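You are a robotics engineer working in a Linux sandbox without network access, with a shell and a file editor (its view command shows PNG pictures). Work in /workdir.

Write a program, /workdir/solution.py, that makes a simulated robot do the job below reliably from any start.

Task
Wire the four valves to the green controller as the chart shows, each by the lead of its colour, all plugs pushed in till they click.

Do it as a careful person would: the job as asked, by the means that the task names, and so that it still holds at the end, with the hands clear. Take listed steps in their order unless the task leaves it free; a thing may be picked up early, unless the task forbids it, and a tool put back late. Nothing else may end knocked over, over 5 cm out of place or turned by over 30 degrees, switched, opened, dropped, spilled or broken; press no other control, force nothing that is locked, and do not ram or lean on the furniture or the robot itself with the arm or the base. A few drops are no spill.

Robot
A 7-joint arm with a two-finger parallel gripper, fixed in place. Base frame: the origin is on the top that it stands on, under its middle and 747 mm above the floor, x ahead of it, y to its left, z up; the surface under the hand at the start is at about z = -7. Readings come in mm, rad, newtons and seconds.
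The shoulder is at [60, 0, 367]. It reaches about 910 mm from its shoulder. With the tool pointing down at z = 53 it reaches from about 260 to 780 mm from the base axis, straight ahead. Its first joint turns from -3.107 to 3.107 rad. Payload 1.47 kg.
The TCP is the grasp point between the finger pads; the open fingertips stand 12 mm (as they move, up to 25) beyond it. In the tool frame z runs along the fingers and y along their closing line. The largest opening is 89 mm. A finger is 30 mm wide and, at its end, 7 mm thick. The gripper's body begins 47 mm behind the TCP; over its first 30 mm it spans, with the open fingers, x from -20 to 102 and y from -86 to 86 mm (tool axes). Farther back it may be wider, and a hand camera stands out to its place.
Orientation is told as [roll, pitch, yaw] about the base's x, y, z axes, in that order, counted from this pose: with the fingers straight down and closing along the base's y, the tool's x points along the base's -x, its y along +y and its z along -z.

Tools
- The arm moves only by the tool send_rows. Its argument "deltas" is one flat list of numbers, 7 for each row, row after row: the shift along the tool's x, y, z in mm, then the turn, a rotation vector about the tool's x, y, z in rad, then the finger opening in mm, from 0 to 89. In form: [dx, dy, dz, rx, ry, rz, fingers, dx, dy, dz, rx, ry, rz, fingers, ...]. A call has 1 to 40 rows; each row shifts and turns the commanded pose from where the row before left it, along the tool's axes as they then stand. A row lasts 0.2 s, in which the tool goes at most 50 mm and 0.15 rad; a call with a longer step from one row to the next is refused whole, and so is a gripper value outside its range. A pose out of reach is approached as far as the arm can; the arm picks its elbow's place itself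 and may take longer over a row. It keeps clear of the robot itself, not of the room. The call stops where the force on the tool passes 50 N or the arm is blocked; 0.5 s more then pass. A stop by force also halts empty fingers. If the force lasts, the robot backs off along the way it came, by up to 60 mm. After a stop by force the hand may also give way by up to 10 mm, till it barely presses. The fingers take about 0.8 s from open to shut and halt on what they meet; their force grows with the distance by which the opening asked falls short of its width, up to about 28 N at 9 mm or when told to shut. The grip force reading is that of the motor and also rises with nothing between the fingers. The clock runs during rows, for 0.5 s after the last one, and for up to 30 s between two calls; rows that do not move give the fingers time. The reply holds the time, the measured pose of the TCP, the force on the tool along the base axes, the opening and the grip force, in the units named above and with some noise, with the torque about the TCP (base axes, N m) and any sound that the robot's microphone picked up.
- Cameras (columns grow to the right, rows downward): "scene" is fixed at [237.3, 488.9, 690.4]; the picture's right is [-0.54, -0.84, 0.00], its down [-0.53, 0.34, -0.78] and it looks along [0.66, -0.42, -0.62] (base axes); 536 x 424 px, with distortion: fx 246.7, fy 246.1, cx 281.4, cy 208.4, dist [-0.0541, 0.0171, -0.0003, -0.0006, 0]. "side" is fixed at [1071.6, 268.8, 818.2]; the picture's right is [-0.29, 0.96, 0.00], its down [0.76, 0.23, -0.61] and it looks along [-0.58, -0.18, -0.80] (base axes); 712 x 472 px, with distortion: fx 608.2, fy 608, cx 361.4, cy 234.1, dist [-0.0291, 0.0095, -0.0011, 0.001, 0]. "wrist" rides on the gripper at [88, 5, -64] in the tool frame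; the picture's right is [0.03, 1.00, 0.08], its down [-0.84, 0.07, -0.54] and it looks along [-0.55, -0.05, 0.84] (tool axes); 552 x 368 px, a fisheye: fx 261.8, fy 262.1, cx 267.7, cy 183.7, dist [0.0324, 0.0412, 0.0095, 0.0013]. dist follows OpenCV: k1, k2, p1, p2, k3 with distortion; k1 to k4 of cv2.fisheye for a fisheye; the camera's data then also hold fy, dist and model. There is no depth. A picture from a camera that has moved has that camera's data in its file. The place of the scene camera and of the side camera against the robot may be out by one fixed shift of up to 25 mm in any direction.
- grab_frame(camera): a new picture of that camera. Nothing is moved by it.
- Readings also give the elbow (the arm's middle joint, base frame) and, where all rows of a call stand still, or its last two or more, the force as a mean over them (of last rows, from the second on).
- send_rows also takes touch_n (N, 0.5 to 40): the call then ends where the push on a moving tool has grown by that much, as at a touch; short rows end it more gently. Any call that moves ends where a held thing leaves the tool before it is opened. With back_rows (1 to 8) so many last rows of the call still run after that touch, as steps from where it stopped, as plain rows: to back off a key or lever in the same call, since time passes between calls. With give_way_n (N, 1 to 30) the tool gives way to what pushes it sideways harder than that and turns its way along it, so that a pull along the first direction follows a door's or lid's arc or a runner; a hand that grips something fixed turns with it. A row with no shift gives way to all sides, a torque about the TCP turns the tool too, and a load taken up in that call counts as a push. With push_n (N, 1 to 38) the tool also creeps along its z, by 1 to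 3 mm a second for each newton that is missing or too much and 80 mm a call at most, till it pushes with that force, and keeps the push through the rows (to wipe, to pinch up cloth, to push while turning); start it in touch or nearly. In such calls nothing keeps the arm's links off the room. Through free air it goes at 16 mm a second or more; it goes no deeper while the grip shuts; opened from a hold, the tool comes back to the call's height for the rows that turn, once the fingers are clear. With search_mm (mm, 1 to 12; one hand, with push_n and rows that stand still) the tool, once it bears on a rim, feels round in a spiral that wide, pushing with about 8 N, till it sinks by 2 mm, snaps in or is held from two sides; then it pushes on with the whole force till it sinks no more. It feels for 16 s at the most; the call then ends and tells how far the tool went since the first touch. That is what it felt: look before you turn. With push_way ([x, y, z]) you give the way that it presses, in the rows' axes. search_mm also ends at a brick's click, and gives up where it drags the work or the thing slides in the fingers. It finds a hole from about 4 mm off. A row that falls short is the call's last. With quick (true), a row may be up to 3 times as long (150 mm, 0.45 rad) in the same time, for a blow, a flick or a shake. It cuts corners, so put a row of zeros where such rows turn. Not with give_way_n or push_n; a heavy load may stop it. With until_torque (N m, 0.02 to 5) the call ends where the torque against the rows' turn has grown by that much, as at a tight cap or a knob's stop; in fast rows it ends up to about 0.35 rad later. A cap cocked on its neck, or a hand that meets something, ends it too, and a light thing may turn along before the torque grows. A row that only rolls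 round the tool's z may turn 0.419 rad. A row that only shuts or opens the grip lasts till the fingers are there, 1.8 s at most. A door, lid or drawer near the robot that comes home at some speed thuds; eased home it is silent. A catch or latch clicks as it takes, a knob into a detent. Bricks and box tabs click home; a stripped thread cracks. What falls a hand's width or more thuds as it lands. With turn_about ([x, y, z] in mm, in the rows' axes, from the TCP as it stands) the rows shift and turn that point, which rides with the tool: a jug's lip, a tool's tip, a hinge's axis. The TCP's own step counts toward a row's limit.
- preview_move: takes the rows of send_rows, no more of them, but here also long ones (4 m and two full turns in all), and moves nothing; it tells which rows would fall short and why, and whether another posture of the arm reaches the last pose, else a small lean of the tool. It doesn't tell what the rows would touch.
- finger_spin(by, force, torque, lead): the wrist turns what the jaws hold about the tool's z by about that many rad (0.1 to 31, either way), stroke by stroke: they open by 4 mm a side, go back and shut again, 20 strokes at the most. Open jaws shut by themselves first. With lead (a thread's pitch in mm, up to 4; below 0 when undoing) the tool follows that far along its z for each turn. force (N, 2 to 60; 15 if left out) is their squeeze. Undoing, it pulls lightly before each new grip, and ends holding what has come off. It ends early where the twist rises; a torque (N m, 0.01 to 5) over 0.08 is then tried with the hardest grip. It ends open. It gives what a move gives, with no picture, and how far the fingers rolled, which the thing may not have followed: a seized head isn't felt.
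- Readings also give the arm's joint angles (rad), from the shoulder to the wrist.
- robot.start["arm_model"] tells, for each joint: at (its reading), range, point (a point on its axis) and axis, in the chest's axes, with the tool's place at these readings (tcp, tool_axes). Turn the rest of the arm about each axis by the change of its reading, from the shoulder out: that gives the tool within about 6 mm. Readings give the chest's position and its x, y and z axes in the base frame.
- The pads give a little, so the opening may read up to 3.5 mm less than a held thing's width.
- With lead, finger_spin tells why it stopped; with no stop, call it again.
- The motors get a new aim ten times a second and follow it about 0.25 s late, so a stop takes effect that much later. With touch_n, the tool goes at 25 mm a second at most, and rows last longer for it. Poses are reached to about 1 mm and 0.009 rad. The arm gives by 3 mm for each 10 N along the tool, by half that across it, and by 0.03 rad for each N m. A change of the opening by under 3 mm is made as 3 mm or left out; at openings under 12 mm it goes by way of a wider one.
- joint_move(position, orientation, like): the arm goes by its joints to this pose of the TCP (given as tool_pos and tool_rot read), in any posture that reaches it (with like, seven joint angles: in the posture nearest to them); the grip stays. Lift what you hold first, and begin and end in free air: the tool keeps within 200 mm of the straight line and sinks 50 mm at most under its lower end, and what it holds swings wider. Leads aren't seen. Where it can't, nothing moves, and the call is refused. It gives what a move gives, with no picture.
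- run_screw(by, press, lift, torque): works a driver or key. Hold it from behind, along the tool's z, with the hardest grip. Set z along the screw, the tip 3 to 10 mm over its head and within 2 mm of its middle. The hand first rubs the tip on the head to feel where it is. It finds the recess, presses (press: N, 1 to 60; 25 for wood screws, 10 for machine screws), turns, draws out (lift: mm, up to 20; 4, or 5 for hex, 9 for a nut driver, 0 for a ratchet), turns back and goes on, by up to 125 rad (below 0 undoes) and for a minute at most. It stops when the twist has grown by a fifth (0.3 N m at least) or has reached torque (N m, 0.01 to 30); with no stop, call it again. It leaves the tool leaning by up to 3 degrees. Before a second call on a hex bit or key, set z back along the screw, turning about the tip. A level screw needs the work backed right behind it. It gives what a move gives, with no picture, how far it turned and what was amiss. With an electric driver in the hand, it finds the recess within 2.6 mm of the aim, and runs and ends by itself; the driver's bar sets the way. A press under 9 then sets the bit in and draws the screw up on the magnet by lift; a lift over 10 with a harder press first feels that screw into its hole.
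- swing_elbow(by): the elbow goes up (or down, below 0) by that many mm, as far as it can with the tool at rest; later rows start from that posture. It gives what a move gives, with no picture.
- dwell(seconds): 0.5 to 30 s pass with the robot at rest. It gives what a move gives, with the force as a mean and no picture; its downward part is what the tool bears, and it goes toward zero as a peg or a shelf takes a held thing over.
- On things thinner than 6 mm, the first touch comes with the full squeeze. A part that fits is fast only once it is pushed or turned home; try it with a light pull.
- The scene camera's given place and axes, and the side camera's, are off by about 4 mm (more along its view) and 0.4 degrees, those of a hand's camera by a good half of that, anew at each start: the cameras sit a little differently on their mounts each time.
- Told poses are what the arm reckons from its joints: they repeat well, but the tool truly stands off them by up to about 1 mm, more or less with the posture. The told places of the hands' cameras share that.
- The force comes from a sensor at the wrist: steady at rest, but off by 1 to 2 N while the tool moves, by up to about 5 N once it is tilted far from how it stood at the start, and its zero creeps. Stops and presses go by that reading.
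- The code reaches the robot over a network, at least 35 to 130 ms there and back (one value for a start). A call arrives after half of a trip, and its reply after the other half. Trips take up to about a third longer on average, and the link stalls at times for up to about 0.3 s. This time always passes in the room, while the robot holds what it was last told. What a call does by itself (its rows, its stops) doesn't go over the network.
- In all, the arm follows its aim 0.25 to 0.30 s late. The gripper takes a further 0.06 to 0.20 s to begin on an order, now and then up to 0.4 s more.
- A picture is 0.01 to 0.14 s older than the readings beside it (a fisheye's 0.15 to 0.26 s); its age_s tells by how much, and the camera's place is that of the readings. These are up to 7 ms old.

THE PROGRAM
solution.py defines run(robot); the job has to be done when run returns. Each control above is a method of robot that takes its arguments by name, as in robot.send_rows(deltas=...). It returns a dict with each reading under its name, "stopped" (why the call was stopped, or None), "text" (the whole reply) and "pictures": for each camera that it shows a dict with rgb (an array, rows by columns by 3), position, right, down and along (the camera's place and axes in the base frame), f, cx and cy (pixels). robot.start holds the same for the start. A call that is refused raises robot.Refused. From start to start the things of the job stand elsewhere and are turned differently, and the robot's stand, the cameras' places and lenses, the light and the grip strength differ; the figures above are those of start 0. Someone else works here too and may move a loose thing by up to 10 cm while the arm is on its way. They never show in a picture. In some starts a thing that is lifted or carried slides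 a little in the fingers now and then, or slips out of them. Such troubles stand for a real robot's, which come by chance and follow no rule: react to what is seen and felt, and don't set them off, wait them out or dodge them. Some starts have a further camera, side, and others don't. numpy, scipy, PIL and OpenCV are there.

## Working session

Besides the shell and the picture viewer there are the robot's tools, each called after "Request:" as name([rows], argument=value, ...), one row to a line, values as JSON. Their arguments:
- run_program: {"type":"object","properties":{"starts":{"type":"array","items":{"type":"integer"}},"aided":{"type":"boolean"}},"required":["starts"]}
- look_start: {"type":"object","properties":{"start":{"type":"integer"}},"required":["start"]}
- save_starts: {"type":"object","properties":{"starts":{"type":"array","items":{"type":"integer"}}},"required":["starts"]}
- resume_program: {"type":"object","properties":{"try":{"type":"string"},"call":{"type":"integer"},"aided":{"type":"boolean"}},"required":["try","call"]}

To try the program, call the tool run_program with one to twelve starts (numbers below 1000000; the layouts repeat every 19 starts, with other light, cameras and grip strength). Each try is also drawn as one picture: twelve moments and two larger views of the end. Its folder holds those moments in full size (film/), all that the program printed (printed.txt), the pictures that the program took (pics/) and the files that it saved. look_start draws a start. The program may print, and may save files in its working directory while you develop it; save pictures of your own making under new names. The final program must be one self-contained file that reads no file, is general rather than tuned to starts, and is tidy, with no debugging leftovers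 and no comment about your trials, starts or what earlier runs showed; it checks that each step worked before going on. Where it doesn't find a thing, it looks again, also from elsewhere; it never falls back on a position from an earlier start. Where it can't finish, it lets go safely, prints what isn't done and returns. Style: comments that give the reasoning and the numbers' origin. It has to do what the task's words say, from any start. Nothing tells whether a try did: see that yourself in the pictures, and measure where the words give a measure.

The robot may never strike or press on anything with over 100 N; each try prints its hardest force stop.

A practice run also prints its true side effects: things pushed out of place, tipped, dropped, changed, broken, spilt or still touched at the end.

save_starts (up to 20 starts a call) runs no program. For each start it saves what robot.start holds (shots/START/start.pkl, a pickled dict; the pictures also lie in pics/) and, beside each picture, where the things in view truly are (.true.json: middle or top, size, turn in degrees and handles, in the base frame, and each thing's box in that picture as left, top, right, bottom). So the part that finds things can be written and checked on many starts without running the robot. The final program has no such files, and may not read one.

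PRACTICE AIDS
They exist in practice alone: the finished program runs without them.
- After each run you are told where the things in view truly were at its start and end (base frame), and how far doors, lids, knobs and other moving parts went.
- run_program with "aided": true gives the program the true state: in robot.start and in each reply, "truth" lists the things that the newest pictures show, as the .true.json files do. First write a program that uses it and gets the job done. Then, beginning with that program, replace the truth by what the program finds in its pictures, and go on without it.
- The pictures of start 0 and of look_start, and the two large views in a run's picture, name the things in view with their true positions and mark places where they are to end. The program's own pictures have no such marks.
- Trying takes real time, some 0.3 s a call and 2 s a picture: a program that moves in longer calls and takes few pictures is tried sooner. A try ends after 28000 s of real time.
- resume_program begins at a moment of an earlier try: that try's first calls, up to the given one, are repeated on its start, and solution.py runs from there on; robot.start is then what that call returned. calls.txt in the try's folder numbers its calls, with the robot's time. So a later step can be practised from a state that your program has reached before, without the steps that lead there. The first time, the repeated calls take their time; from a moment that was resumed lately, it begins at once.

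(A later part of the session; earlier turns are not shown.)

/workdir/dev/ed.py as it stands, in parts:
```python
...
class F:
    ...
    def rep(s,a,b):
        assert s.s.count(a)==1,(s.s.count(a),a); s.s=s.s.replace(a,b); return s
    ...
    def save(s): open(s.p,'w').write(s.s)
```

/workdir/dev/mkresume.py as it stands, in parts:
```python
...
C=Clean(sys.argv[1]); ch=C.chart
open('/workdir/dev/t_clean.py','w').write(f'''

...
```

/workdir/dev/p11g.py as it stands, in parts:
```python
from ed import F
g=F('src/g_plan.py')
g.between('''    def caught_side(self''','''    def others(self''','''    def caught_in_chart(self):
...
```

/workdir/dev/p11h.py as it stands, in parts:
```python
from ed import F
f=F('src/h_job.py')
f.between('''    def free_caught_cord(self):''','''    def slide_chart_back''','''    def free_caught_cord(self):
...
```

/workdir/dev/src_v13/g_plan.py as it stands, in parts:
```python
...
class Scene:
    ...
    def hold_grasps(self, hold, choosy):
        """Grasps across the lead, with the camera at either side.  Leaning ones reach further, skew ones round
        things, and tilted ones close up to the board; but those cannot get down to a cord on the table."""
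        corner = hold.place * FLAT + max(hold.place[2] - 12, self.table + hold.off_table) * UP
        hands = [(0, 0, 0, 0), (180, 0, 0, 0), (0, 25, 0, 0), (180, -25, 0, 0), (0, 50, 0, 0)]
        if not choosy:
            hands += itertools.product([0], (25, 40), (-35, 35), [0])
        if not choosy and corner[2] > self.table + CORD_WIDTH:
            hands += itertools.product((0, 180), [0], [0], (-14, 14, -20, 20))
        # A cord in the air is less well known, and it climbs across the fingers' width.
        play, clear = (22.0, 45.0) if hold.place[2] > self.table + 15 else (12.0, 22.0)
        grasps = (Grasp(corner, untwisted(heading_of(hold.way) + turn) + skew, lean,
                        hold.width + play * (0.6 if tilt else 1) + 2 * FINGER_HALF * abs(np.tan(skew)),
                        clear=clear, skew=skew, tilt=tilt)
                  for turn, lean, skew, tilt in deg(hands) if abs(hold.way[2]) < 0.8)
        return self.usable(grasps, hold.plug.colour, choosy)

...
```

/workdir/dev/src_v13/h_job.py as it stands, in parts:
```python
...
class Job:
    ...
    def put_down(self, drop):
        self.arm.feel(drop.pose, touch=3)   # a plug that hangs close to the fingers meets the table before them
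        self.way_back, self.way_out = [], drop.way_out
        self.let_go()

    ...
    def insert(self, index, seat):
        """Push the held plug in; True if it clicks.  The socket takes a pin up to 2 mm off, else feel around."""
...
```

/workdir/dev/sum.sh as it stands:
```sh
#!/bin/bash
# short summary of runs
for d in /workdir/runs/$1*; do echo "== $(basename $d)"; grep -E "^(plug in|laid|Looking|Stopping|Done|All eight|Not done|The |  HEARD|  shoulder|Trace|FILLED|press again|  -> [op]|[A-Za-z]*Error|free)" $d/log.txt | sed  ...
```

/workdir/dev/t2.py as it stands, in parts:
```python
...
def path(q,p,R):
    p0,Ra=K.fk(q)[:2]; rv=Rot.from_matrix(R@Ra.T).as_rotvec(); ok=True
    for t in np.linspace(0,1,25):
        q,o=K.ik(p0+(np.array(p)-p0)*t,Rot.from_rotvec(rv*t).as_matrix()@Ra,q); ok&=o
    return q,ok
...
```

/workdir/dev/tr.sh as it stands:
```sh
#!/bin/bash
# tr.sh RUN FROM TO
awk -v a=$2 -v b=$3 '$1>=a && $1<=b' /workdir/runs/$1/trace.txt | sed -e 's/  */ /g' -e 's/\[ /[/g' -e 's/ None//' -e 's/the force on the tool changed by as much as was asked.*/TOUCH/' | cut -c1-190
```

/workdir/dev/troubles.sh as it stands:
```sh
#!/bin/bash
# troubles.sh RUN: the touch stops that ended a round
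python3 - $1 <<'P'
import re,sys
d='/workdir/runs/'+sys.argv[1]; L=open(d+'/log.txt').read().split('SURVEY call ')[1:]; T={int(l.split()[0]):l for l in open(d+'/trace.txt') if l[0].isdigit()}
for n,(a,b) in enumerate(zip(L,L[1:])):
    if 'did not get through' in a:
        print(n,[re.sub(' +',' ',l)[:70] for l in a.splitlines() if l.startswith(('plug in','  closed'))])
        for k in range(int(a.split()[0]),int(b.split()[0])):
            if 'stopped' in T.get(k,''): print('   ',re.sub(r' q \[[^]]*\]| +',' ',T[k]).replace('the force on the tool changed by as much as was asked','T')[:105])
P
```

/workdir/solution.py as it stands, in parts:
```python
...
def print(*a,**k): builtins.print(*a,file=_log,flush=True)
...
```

Request:
run_program(starts=[75,94,90,109,74,70,67,53])

```text
start 75: the program ran to its end; ended at 1247 s after 700 calls; force stops 0; side effects: none; picture: runs/053_start75/film.png
truly, at the start (base frame, mm): red lead middle [591.0, 68.0, -3.0]; red plug middle [852.0, 140.0, 1.0], turned 101.0 degrees; red plug middle [334.0, 56.0, 1.0], turned 80.0 degrees; blue lead middle [554.0, 14.0, -3.0]; blue plug middle [818.0, 115.0, 1.0], turned 115.0 degrees; blue plug middle [291.0, -54.0, 1.0], turned -118.0 degrees; yellow lead middle [439.0, 8.0, -3.0]; yellow plug middle [698.0, 31.0, 1.0], turned 131.0 degrees; yellow plug middle [208.0, -47.0, 1.0], turned 159.0 degrees; green lead middle [456.0, -121.0, -3.0]; green plug middle [711.0, -47.0, 1.0], turned -117.0 degrees; green plug middle [216.0, -123.0, 1.0], turned -146.0 degrees; wiring chart middle [582.0, -273.0, 124.0], turned -179.0 degrees
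truly, at the end (base frame, mm): red lead middle [435.0, 89.0, 100.0]; red plug middle [532.0, 193.0, 63.0], turned -101.0 degrees; red plug middle [323.0, 166.0, 89.0], turned 96.0 degrees; blue lead middle [620.0, 120.0, 61.0]; blue plug middle [724.0, 207.0, 89.0], turned -26.0 degrees; blue plug middle [497.0, 189.0, 63.0], turned 94.0 degrees; yellow lead middle [400.0, 130.0, 77.0]; yellow plug middle [461.0, 185.0, 63.0], turned -179.0 degrees; yellow plug middle [236.0, 157.0, 89.0], turned -108.0 degrees; green lead middle [546.0, 102.0, 79.0]; green plug middle [636.0, 198.0, 89.0], turned -85.0 degrees; green plug middle [426.0, 182.0, 63.0], turned 138.0 degrees; wiring chart middle [582.0, -273.0, 124.0], turned -179.0 degrees

start 94: the program ran to its end; ended at 1499 s after 810 calls; force stops 0; side effects: none; picture: runs/053_start94/film.png
truly, at the start (base frame, mm): red lead middle [591.0, 68.0, -3.0]; red plug middle [852.0, 140.0, 1.0], turned 101.0 degrees; red plug middle [334.0, 56.0, 1.0], turned 80.0 degrees; blue lead middle [554.0, 14.0, -3.0]; blue plug middle [818.0, 115.0, 1.0], turned 115.0 degrees; blue plug middle [291.0, -54.0, 1.0], turned -118.0 degrees; yellow lead middle [439.0, 8.0, -3.0]; yellow plug middle [698.0, 31.0, 1.0], turned 131.0 degrees; yellow plug middle [208.0, -47.0, 1.0], turned 159.0 degrees; green lead middle [456.0, -121.0, -3.0]; green plug middle [711.0, -47.0, 1.0], turned -117.0 degrees; green plug middle [216.0, -123.0, 1.0], turned -146.0 degrees; wiring chart middle [582.0, -273.0, 124.0], turned -179.0 degrees
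truly, at the end (base frame, mm): red lead middle [451.0, 114.0, 82.0]; red plug middle [532.0, 192.0, 63.0], turned 78.0 degrees; red plug middle [323.0, 166.0, 89.0], turned 165.0 degrees; blue lead middle [586.0, 107.0, 102.0]; blue plug middle [724.0, 207.0, 89.0], turned -25.0 degrees; blue plug middle [496.0, 189.0, 63.0], turned 93.0 degrees; yellow lead middle [390.0, 111.0, 101.0]; yellow plug middle [461.0, 186.0, 63.0], turned -84.0 degrees; yellow plug middle [236.0, 157.0, 89.0], turned 74.0 degrees; green lead middle [539.0, 93.0, 107.0]; green plug middle [636.0, 198.0, 89.0], turned -104.0 degrees; green plug middle [426.0, 182.0, 63.0], turned 96.0 degrees; wiring chart middle [582.0, -273.0, 124.0], turned -179.0 degrees

start 90: the program ran to its end; ended at 1281 s after 725 calls; force stops 0; side effects: none; picture: runs/053_start90/film.png
truly, at the start (base frame, mm): red lead middle [603.0, -20.0, -2.0]; red plug middle [849.0, -57.0, 2.0], turned 114.0 degrees; red plug middle [336.0, 11.0, 2.0], turned 82.0 degrees; blue lead middle [523.0, -140.0, -3.0]; blue plug middle [803.0, -122.0, 2.0], turned -94.0 degrees; blue plug middle [280.0, -235.0, 2.0], turned 151.0 degrees; yellow lead middle [488.0, -17.0, -2.0]; yellow plug middle [760.0, -13.0, 2.0], turned 114.0 degrees; yellow plug middle [224.0, -6.0, 2.0], turned -117.0 degrees; green lead middle [481.0, -72.0, 0.0]; green plug middle [735.0, -184.0, 2.0], turned 147.0 degrees; green plug middle [210.0, -71.0, 2.0], turned -144.0 degrees; wiring chart middle [600.0, -333.0, 118.0], turned -169.0 degrees
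truly, at the end (base frame, mm): red lead middle [466.0, 26.0, 90.0]; red plug middle [559.0, 105.0, 65.0], turned -96.0 degrees; red plug middle [346.0, 110.0, 91.0], turned -136.0 degrees; blue lead middle [638.0, 10.0, 86.0]; blue plug middle [753.0, 92.0, 91.0], turned -72.0 degrees; blue plug middle [523.0, 107.0, 65.0], turned 87.0 degrees; yellow lead middle [376.0, 36.0, 84.0]; yellow plug middle [487.0, 109.0, 65.0], turned -72.0 degrees; yellow plug middle [256.0, 114.0, 91.0], turned 87.0 degrees; green lead middle [542.0, 16.0, 81.0]; green plug middle [664.0, 96.0, 91.0], turned -140.0 degrees; green plug middle [451.0, 110.0, 65.0], turned 88.0 degrees; wiring chart middle [600.0, -333.0, 118.0], turned -169.0 degrees

start 109: the program ran to its end; ended at 2034 s after 1090 calls; force stops 0; side effects: none; picture: runs/053_start109/film.png
truly, at the start (base frame, mm): red lead middle [603.0, -20.0, -2.0]; red plug middle [849.0, -57.0, 2.0], turned 114.0 degrees; red plug middle [336.0, 11.0, 2.0], turned 82.0 degrees; blue lead middle [523.0, -140.0, -3.0]; blue plug middle [803.0, -122.0, 2.0], turned -94.0 degrees; blue plug middle [280.0, -235.0, 2.0], turned 151.0 degrees; yellow lead middle [488.0, -17.0, -2.0]; yellow plug middle [760.0, -13.0, 2.0], turned 114.0 degrees; yellow plug middle [224.0, -6.0, 2.0], turned -117.0 degrees; green lead middle [481.0, -72.0, 0.0]; green plug middle [735.0, -184.0, 2.0], turned 147.0 degrees; green plug middle [210.0, -71.0, 2.0], turned -144.0 degrees; wiring chart middle [600.0, -333.0, 118.0], turned -169.0 degrees
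truly, at the end (base frame, mm): red lead middle [463.0, 23.0, 80.0]; red plug middle [559.0, 106.0, 65.0], turned -93.0 degrees; red plug middle [346.0, 110.0, 91.0], turned 137.0 degrees; blue lead middle [646.0, 15.0, 77.0]; blue plug middle [753.0, 92.0, 91.0], turned -58.0 degrees; blue plug middle [523.0, 107.0, 65.0], turned 88.0 degrees; yellow lead middle [406.0, 33.0, 99.0]; yellow plug middle [487.0, 109.0, 65.0], turned -68.0 degrees; yellow plug middle [256.0, 114.0, 91.0], turned 88.0 degrees; green lead middle [499.0, 25.0, 75.0]; green plug middle [663.0, 96.0, 91.0], turned -141.0 degrees; green plug middle [451.0, 110.0, 66.0], turned 83.0 degrees; wiring chart middle [600.0, -333.0, 118.0], turned -169.0 degrees

start 74: the program ran to its end; ended at 1547 s after 830 calls; force stops 0; side effects: none; picture: runs/053_start74/film.png
truly, at the start (base frame, mm): red lead middle [558.0, -59.0, -2.0]; red plug middle [829.0, -27.0, 1.0], turned 96.0 degrees; red plug middle [301.0, -92.0, 1.0], turned -85.0 degrees; blue lead middle [453.0, -120.0, -4.0]; blue plug middle [694.0, -213.0, 1.0], turned -141.0 degrees; blue plug middle [191.0, -77.0, 1.0], turned -129.0 degrees; yellow lead middle [538.0, -78.0, -1.0]; yellow plug middle [804.0, -133.0, 1.0], turned 88.0 degrees; yellow plug middle [276.0, 2.0, 1.0], turned -104.0 degrees; green lead middle [472.0, -74.0, -3.0]; green plug middle [749.0, -140.0, 1.0], turned 75.0 degrees; green plug middle [196.0, -6.0, 1.0], turned -90.0 degrees; wiring chart middle [426.0, -303.0, 118.0], turned -176.0 degrees
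truly, at the end (base frame, mm): red lead middle [467.0, 47.0, 73.0]; red plug middle [573.0, 98.0, 63.0], turned -79.0 degrees; red plug middle [364.0, 114.0, 88.0], turned 70.0 degrees; blue lead middle [626.0, 1.0, 98.0]; blue plug middle [764.0, 75.0, 88.0], turned -151.0 degrees; blue plug middle [538.0, 102.0, 63.0], turned 86.0 degrees; yellow lead middle [414.0, 49.0, 62.0]; yellow plug middle [503.0, 105.0, 63.0], turned -35.0 degrees; yellow plug middle [276.0, 123.0, 88.0], turned 41.0 degrees; green lead middle [542.0, 30.0, 60.0]; green plug middle [676.0, 83.0, 88.0], turned -96.0 degrees; green plug middle [468.0, 109.0, 63.0], turned 116.0 degrees; wiring chart middle [426.0, -303.0, 118.0], turned -176.0 degrees

start 70: the program ran to its end; ended at 1515 s after 824 calls; force stops 0; side effects: none; picture: runs/053_start70/film.png
truly, at the start (base frame, mm): red lead middle [440.0, -64.0, 4.0]; red plug middle [667.0, -57.0, 7.0], turned 150.0 degrees; red plug middle [207.0, -39.0, 7.0], turned -110.0 degrees; blue lead middle [496.0, -82.0, 3.0]; blue plug middle [769.0, -146.0, 7.0], turned -112.0 degrees; blue plug middle [232.0, -98.0, 7.0], turned -145.0 degrees; yellow lead middle [570.0, -3.0, 3.0]; yellow plug middle [841.0, 11.0, 7.0], turned -86.0 degrees; yellow plug middle [301.0, -41.0, 7.0], turned -161.0 degrees; green lead middle [521.0, -19.0, 3.0]; green plug middle [797.0, -67.0, 7.0], turned 74.0 degrees; green plug middle [253.0, -25.0, 7.0], turned -84.0 degrees; wiring chart middle [449.0, -272.0, 136.0], turned 174.0 degrees
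truly, at the end (base frame, mm): red lead middle [456.0, 32.0, 104.0]; red plug middle [571.0, 122.0, 68.0], turned -112.0 degrees; red plug middle [363.0, 123.0, 93.0], turned 89.0 degrees; blue lead middle [640.0, 36.0, 102.0]; blue plug middle [762.0, 111.0, 93.0], turned 127.0 degrees; blue plug middle [536.0, 123.0, 68.0], turned -159.0 degrees; yellow lead middle [384.0, 58.0, 113.0]; yellow plug middle [501.0, 124.0, 68.0], turned -100.0 degrees; yellow plug middle [275.0, 125.0, 94.0], turned -24.0 degrees; green lead middle [585.0, 38.0, 94.0]; green plug middle [674.0, 114.0, 94.0], turned -119.0 degrees; green plug middle [466.0, 125.0, 68.0], turned 121.0 degrees; wiring chart middle [449.0, -272.0, 136.0], turned 174.0 degrees

start 67: the program ran to its end; ended at 1765 s after 916 calls; force stops 0; side effects: none; picture: runs/053_start67/film.png
truly, at the start (base frame, mm): red lead middle [423.0, -52.0, -3.0]; red plug middle [692.0, -99.0, 0.0], turned 179.0 degrees; red plug middle [153.0, -5.0, 0.0], turned 78.0 degrees; blue lead middle [453.0, -170.0, -5.0]; blue plug middle [724.0, -242.0, 0.0], turned 91.0 degrees; blue plug middle [223.0, -27.0, 0.0], turned 17.0 degrees; yellow lead middle [523.0, -56.0, -4.0]; yellow plug middle [785.0, -109.0, 0.0], turned -89.0 degrees; yellow plug middle [263.0, -17.0, 0.0], turned 103.0 degrees; green lead middle [581.0, -78.0, -4.0]; green plug middle [861.0, -56.0, 0.0], turned 95.0 degrees; green plug middle [301.0, -95.0, 0.0], turned 86.0 degrees; wiring chart middle [469.0, -327.0, 125.0], turned 171.0 degrees
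truly, at the end (base frame, mm): red lead middle [450.0, 7.0, 58.0]; red plug middle [544.0, 81.0, 58.0], turned -99.0 degrees; red plug middle [345.0, 99.0, 83.0], turned 29.0 degrees; blue lead middle [648.0, -6.0, 76.0]; blue plug middle [725.0, 56.0, 83.0], turned 21.0 degrees; blue plug middle [510.0, 85.0, 58.0], turned 83.0 degrees; yellow lead middle [379.0, 18.0, 61.0]; yellow plug middle [477.0, 89.0, 58.0], turned -75.0 degrees; yellow plug middle [262.0, 108.0, 83.0], turned 39.0 degrees; green lead middle [489.0, 24.0, 73.0]; green plug middle [641.0, 66.0, 83.0], turned 140.0 degrees; green plug middle [444.0, 92.0, 58.0], turned -75.0 degrees; wiring chart middle [469.0, -327.0, 125.0], turned 171.0 degrees

start 53: the program ran to its end; ended at 1551 s after 847 calls; force stops 0; side effects: none; picture: runs/053_start53/film.png
truly, at the start (base frame, mm): red lead middle [580.0, -54.0, -4.0]; red plug middle [815.0, 50.0, -2.0], turned -38.0 degrees; red plug middle [346.0, -115.0, 0.0], turned 154.0 degrees; blue lead middle [434.0, -83.0, -6.0]; blue plug middle [711.0, -102.0, -2.0], turned -75.0 degrees; blue plug middle [196.0, -8.0, -2.0], turned 80.0 degrees; yellow lead middle [433.0, -37.0, -5.0]; yellow plug middle [701.0, 24.0, -2.0], turned -82.0 degrees; yellow plug middle [171.0, -35.0, -2.0], turned -125.0 degrees; green lead middle [531.0, -82.0, -6.0]; green plug middle [812.0, -78.0, -2.0], turned 102.0 degrees; green plug middle [270.0, -131.0, -2.0], turned -51.0 degrees; wiring chart middle [454.0, -283.0, 134.0], turned -170.0 degrees
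truly, at the end (base frame, mm): red lead middle [392.0, 93.0, 86.0]; red plug middle [546.0, 131.0, 59.0], turned -43.0 degrees; red plug middle [339.0, 122.0, 84.0], turned 64.0 degrees; blue lead middle [576.0, 62.0, 84.0]; blue plug middle [735.0, 130.0, 84.0], turned -77.0 degrees; blue plug middle [511.0, 131.0, 59.0], turned 75.0 degrees; yellow lead middle [374.0, 41.0, 75.0]; yellow plug middle [476.0, 130.0, 59.0], turned -88.0 degrees; yellow plug middle [252.0, 120.0, 84.0], turned 121.0 degrees; green lead middle [558.0, 42.0, 75.0]; green plug middle [648.0, 128.0, 84.0], turned -110.0 degrees; green plug middle [441.0, 129.0, 59.0], turned 46.0 degrees; wiring chart middle [454.0, -283.0, 134.0], turned -170.0 degrees
```

```bash
cd /workdir; dev/sum.sh 053; grep -c TILT runs/053*/log.txt | tr '\n' ' '; python3 dev/laystat.py 053 | head -5; for r in 109 67 74; do dev/troubles.sh 053_start$r; done
```

```text
== 053_start109
+y0|+g2|+g6|+b7|lay|+b4|lay|+r5|!TOUCH;*3|lay*2|!landed|!TOUCH;*2|lay*2|+r1|F|lay*3|+y3|F|Done|
== 053_start53
lay|+r5|lay|+r1|lay|+y3|+y0|+b4|lay*2|+b7|lay*2|+g2|lay*2|+g6|F|Done|
== 053_start67
+y3|lay*2|+y0|+r5|lay|+r1|lay|+b4|+b7|lay*4|+g6|lay*2|+g2|part way|free: caught True call 878|shoulder|F|Done|
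== 053_start70
lay*2|+y3|lay|+y0|lay|+g2|+g6|+r1|lay|+r5|lay|!LEFT|+b7|lay|+b4|F|Done|
== 053_start74
lay|+r1|lay*2|+y3|lay*2|+g2|lay|+g6|lay|+y0|+r5|+b4|lay|+b7|F|Done|
== 053_start75
+b4|lay*2|+b7|+y0|lay*2|+y3|+g6|+g2|lay|+r1|+r5|F|Done|
== 053_start90
+y0|+g2|+g6|+b7|lay|+b4|part way|free: caught True call 376|shoulder|!0.0 not the red lead alone.*2|+r5|lay|+r1|lay|+y3|F|Done|
== 053_start94
+b4|lay|+b7|lay*2|thud|+r5|!LEFT|lay|+r1|lay|+y3|lay|+y0|lay|+g2|+g6|F|Done|
runs/053_start109/log.txt:0 runs/053_start53/log.txt:0 runs/053_start67/log.txt:0 runs/053_start70/log.txt:0 runs/053_start74/log.txt:0 runs/053_start75/log.txt:0 runs/053_start90/log.txt:2 runs/053_start94/log.txt:2 plug 37 then plugged 0.7 err [ 4. 20.]
near small 12 then plugged 0.58 err [ 8. 42.]
mid small 4 then plugged 0.75 err [ 49. 133.]
drag 3 then plugged 0.0 err [ 91. 138.]
big turn 3 then plugged 0.0 err [ 82. 136.]
8 [' closed [515. -34. 7.] [171. 0.] 26 -1 -3.5 4.5']
    498 866.8 [574.6 -71.7 55.6] [166. 0.] F [-1.9 3.2 0.7] w 4.5  stopped in row 4: T; the commanded pose no
9 [' closed [517. -39. -3.] [170. 0.] 16 -1 -1.9 3.2']
    528 931.1 [517.4 -38.8 20.2] [171. 0.] F [ 0. -0.6 0.3] w 16.0  stopped in row 14: T; the commanded pose 
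    533 947.2 [578.3 -51.6 51.8] [167. 0.] F [-1.8 2.5 1.3] w 3.2  stopped in row 4: T; the commanded pose no
10 [' closed [503. -38. -4.] [167. 50.] 16 -1 -0.2 4.0']
    563 1011.4 [512.3 -39.7 22.7] [167. 50.] F [-0.3 0.6 1.2] w 16.0  stopped in row 14: T; the commanded pos
    568 1032.9 [530.4 -66.8 65.8] [163. 25.] F [-1.7 3.3 1.3] w 4.0  stopped in row 4: T; the commanded pose 
14 [' closed [420. -56. -5.] [108. 25.] 16 -1 0.0 3.2']
    697 1288.3 [419.4 -53.1 24.3] [107. 25.] F [-0.7 0.2 1.2] w 16.0  stopped in row 14: T; the commanded pos
    701 1296.8 [388.5 -57.9 87.7] [130. 22.] F [1.8 2.4 0.7] w 3.2  stopped in row 4: T; the commanded pose n
15 [' closed [416. -50. -5.] [105. 25.] 16 -1 0.5 3.5']
    731 1350.8 [417.3 -46.9 25. ] [104. 25.] F [-1.1 0. 3.8] w 15.7  stopped in row 14: T; the commanded pose
    735 1358.9 [412.5 -70.5 83.1] [132. 21.] F [0.7 3.1 1. ] w 4.0  stopped in row 5: T; the commanded pose n
```

```bash
cd /workdir && grep -vE '^   push|\[v|in hand|lay\?' runs/053_start90/log.txt | grep -B3 "not the red" | cut -c1-130;  echo; grep -vE '^   push|\[v|in hand|lay\?' runs/053_start94/log.txt | grep -B3 -A1 -E "thud|left the tool|TILT" | sed "s/, 'y'.*//" | cut -c1-130; grep -B2 -E "thud|left the tool" runs/053_start94/trace.txt runs/053_start70/trace.txt -h | sed 's/ q \[[^]]*\]//; s/  */ /g' | cut -c1-120; cd dev; python3 plot.py 3 053_start109:8,10,14 053_start90:6 053_start94:4,6
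```

```text
  loose {'r': [(834, -50, 2, -26), (303, 18, 3, -173)], 'y': [(673, 1, 3, -1)], 'g': [], 'b': []}
  approach [834. -50.   1.] [ 9. 40.] 47 1
  closed [834. -50.   1.] [ 9. 40.] 47 1 3.9 0.0
Looking again: the fingers closed to 0.0 mm, which is not the red lead alone.
--
  loose {'r': [(838, -48, 2, -10), (302, 17, 2, -173)], 'y': [(673, -3, 2, -5)], 'g': [], 'b': []}
  approach [838. -48.   1.] [25. 40.] 47 1
  closed [838. -48.   1.] [25. 40.] 47 1 4.0 0.0
Looking again: the fingers closed to 0.0 mm, which is not the red lead alone.

  approach [641.  29.  16.] [80.  0.] 26 1
  closed [641.  29.  16.] [80.  0.] 26 1 -2.6 2.9
laid out [706.  30.   1.]
  HEARD heard: thud
SURVEY call 271 t 492.8 [4, 7]
--
  loose {'r': [(432, 79, 1, -174)]
  approach [705. -26.   1.] [73. 25.] 47 1
  closed [705. -26.   1.] [73. 25.] 47 1 -0.3 14.1
Looking again: the hand did not get through (stopped in row 12: the held thing left the tool; the commanded pose is now the measur
SURVEY call 364 t 661.0 [4, 5, 7]
  loose {'r': [(432, 80, 1, -173)]
  approach [432.  80.   1.] [187.   0.] 21 -1 TILT -20
  closed [432.  80.   1.] [187.   0.] 21 -1 TILT -20 -0.2 14.1
laid out [390. -23.   1.]
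265 478.7 [621.6 6.7 73.7] [33. 0.] F [ 0.22 -0.35 -0.43] w 15.6 None 
266 484.8 [621.1 6.5 199.5] [33. 0.] F [ 0.21 -0.36 -0.6 ] w 15.6 None 
267 487.6 [573.5 46.3 244.9] [96. 0.] F [ 0.1 -0.38 -0.17] w 88.9 None heard: thud
--
355 638.9 [707.3 -23.8 30.6] [74. 25.] F [ 0.34 -0.6 1.38] w 14.1 None 
356 641.2 [704.7 -23.8 60.3] [74. 25.] F [ 0.01 -0.58 -0.37] w 13.6 None 
357 643.9 [711.8 10.1 66.8] [ 6. 25.] F [ 0.08 -1. -0.24] w 0.0 stopped in row 12: the held thing left the tool; the com
--
639 1183.2 [ 412.7 -133.4 28.7] [204. 50.] F [-0.57 0.83 0.1 ] w 2.9 None 
640 1189.4 [ 413.2 -133.4 157.5] [203. 50.] F [-0.31 0.67 -0.44] w 2.9 None 
641 1190.7 [ 420.3 -115.6 159.1] [201. 45.] F [-0.2 0.7 -0.3] w 0.0 stopped in row 1: the held thing left the tool; the 
```

View /tmp/m.png

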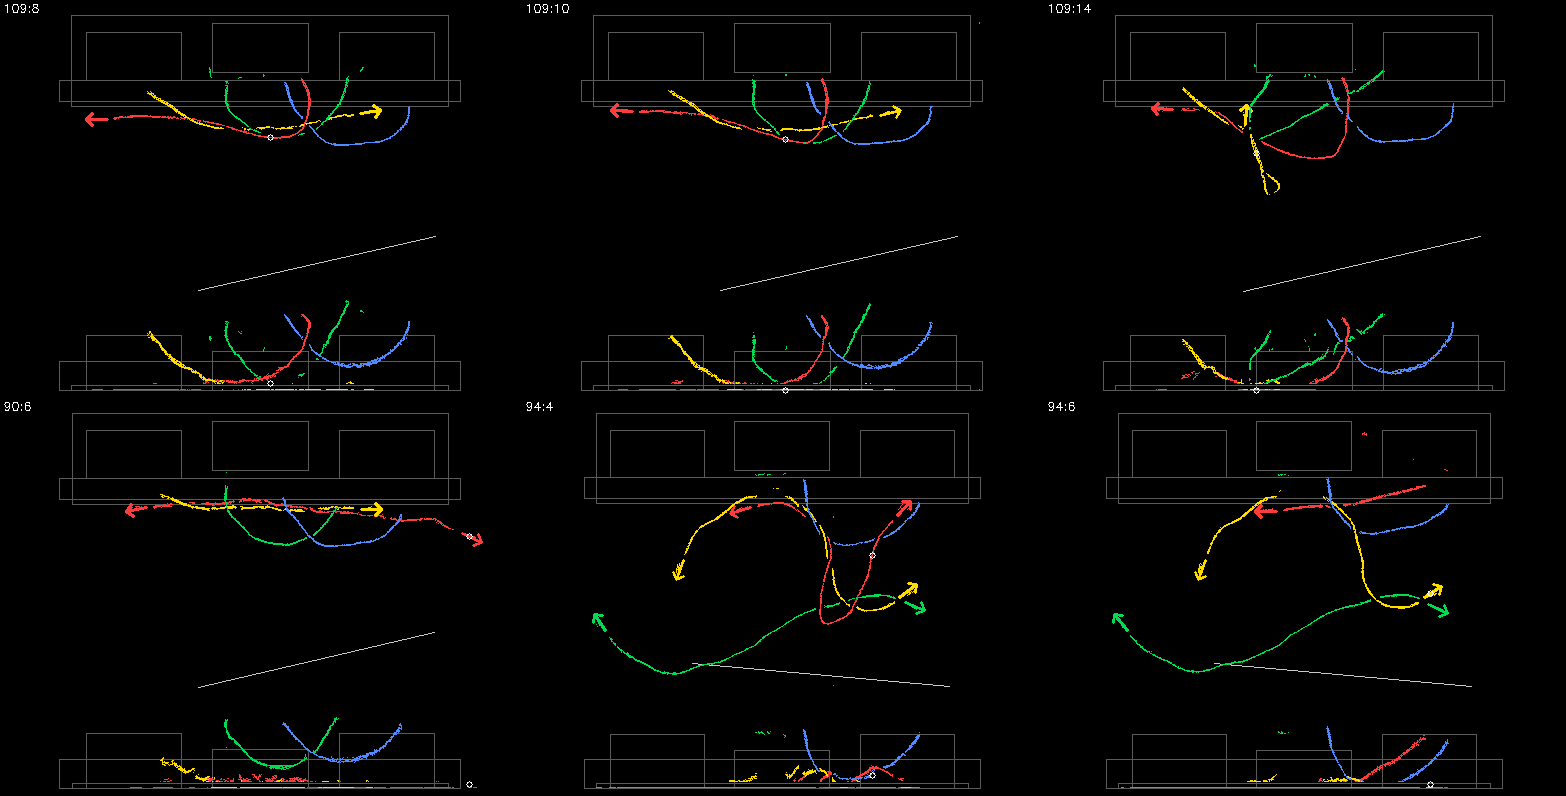

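```bash
cd /workdir && n=$(grep -B2 -m1 "not the red" runs/053_start90/log.txt | grep -o "call [0-9]*" | awk '{print $2}'); dev/tr.sh 053_start90 $((n+1)) $((n+5)) | cut -c1-150; echo; dev/tr.sh 053_start94 256 265 | sed 's/ q \[[^]]*\]//' | cut -c1-110; echo; for f in $(grep -l thud runs/0[2-5]*/trace.txt); do echo -n "$(basename $(dirname $f)) "; grep thud $f | sed 's/ q \[[^]]*\]//; s/ F \[[^]]*\]//; s/  */ /g' | cut -c1-90; done; ls -d runs/0[2-5]*/trace.txt | wc -l
```

```text
422 711.4 [830.3 -50.6 52.7] [9. 40.] F [-0.17 -0.22 -0.33] w 0.0 q [-0.1 1.2 0.12 1.22 0.87 0.07 -1.11] 
423 713.2 [830.3 -50.8 52.9] [9. 40.] F [-0.24 -0.11 -0.21] w 46.4 q [-0.08 1.2 0.1 1.22 0.87 0.08 -1.08] 
424 716.9 [830.4 -50.6 26.3] [9. 40.] F [-0.27 0. -0.21] w 46.4 q [-0.11 1.28 0.15 1.16 0.86 0.05 -1.13] 
425 718.1 [830.3 -50.7 27.4] [9. 40.] F [-0.25 -0.04 -0.22] w 46.4 q [-0.11 1.28 0.15 1.16 0.86 0.05 -1.13] 
426 720.1 [832.7 -51.3 34.9] [10. 41.] F [-1.21 -0.08 4.72] w 0.0 q [-0.11 1.26 0.16 1.17 0.86 0.04 -1.14] 

256 453.4 [640.8 28.9 85.9] [80. 0.] F [0.16 -0.31 -0.1 ] w 26.0 
257 459.4 [640.4 28.7 37.9] [80. 0.] F [0.19 -0.3 -0.03] w 26.0 
258 460.6 [640.4 28.8 37.9] [80. 0.] F [0.2 -0.33 0.01] w 26.0 
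259 462.3 [640.4 28.6 38.7] [80. 0.] F [0.21 -0.36 -0.09] w 2.9 
260 465.5 [641.1 28.6 91.9] [80. 0.] F [0.15 -0.31 -0.47] w 2.9 
261 467.9 [666.1 18.8 108. ] [33. -0.] F [0.21 -0.23 -0.42] w 2.9 
262 472.2 [622.2 7.5 39.1] [33. 0.] F [0.24 -0.12 -0.2 ] w 2.9 
263 474.1 [621.9 6.2 18.9] [33. 0.] F [0.19 -0.08 -0.14] w 2.9 
264 475.5 [621.9 6.6 19.2] [33. 0.] F [0.35 -0.1 0.4 ] w 15.6 
265 478.7 [621.6 6.7 73.7] [33. 0.] F [0.22 -0.35 -0.43] w 15.6 

026_start99 542 1040.3 [525.6 -24.6 243.4] [ 87. -50.] w 88.7 None heard: thud
053_start94 267 487.6 [573.5 46.3 244.9] [96. 0.] w 88.9 None heard: thud
84
```

```bash
cd /workdir/dev && cat > /tmp/e.py <<'E'
import sys; sys.path.insert(0,'/workdir/dev')
from ed import *
F('src/g_plan.py').rep('''        if not choosy:
            hands += itertools.product([0], (25, 40)''','''        if not choosy and hold.length:   # skew fingers would ride over a plug
            hands += itertools.product([0], (25, 40)''').save()
F('src/h_job.py').rep('''        self.way_back, self.way_out = [], drop.way_out
''','''        self.way_back, self.way_out, self.arm.opening = [], drop.way_out, drop.opening
''').save()
E
python3 /tmp/e.py; cd ..; awk 'length>120{print FILENAME": "length": "$0}' src/*.py; diff -r dev/src_v13 src; rm -rf dev/src_v14; cp -r src dev/src_v14; ./build.sh; md5sum solution.py; grep -nE "pickle|open\(|truth|builtins|debug|trial" solution.py; python3 -c "print([(s,s%19) for s in (20007+18,21014+14,22002+4,23009+10,24016+15,25004+1,26011+2,27018+3,28006+5,29013+6)])"
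```

```text
diff -r dev/src_v13/g_plan.py src/g_plan.py
240c240
<         if not choosy:
---
>         if not choosy and hold.length:   # skew fingers would ride over a plug
diff -r dev/src_v13/h_job.py src/h_job.py
211c211
<         self.way_back, self.way_out = [], drop.way_out
---
>         self.way_back, self.way_out, self.arm.opening = [], drop.way_out, drop.opening
a97b4979ab9ca8dc62f4ef9f678a6167  solution.py
[(20025, 18), (21028, 14), (22006, 4), (23019, 10), (24031, 15), (25005, 1), (26013, 2), (27021, 3), (28011, 5), (29019, 6)]
```

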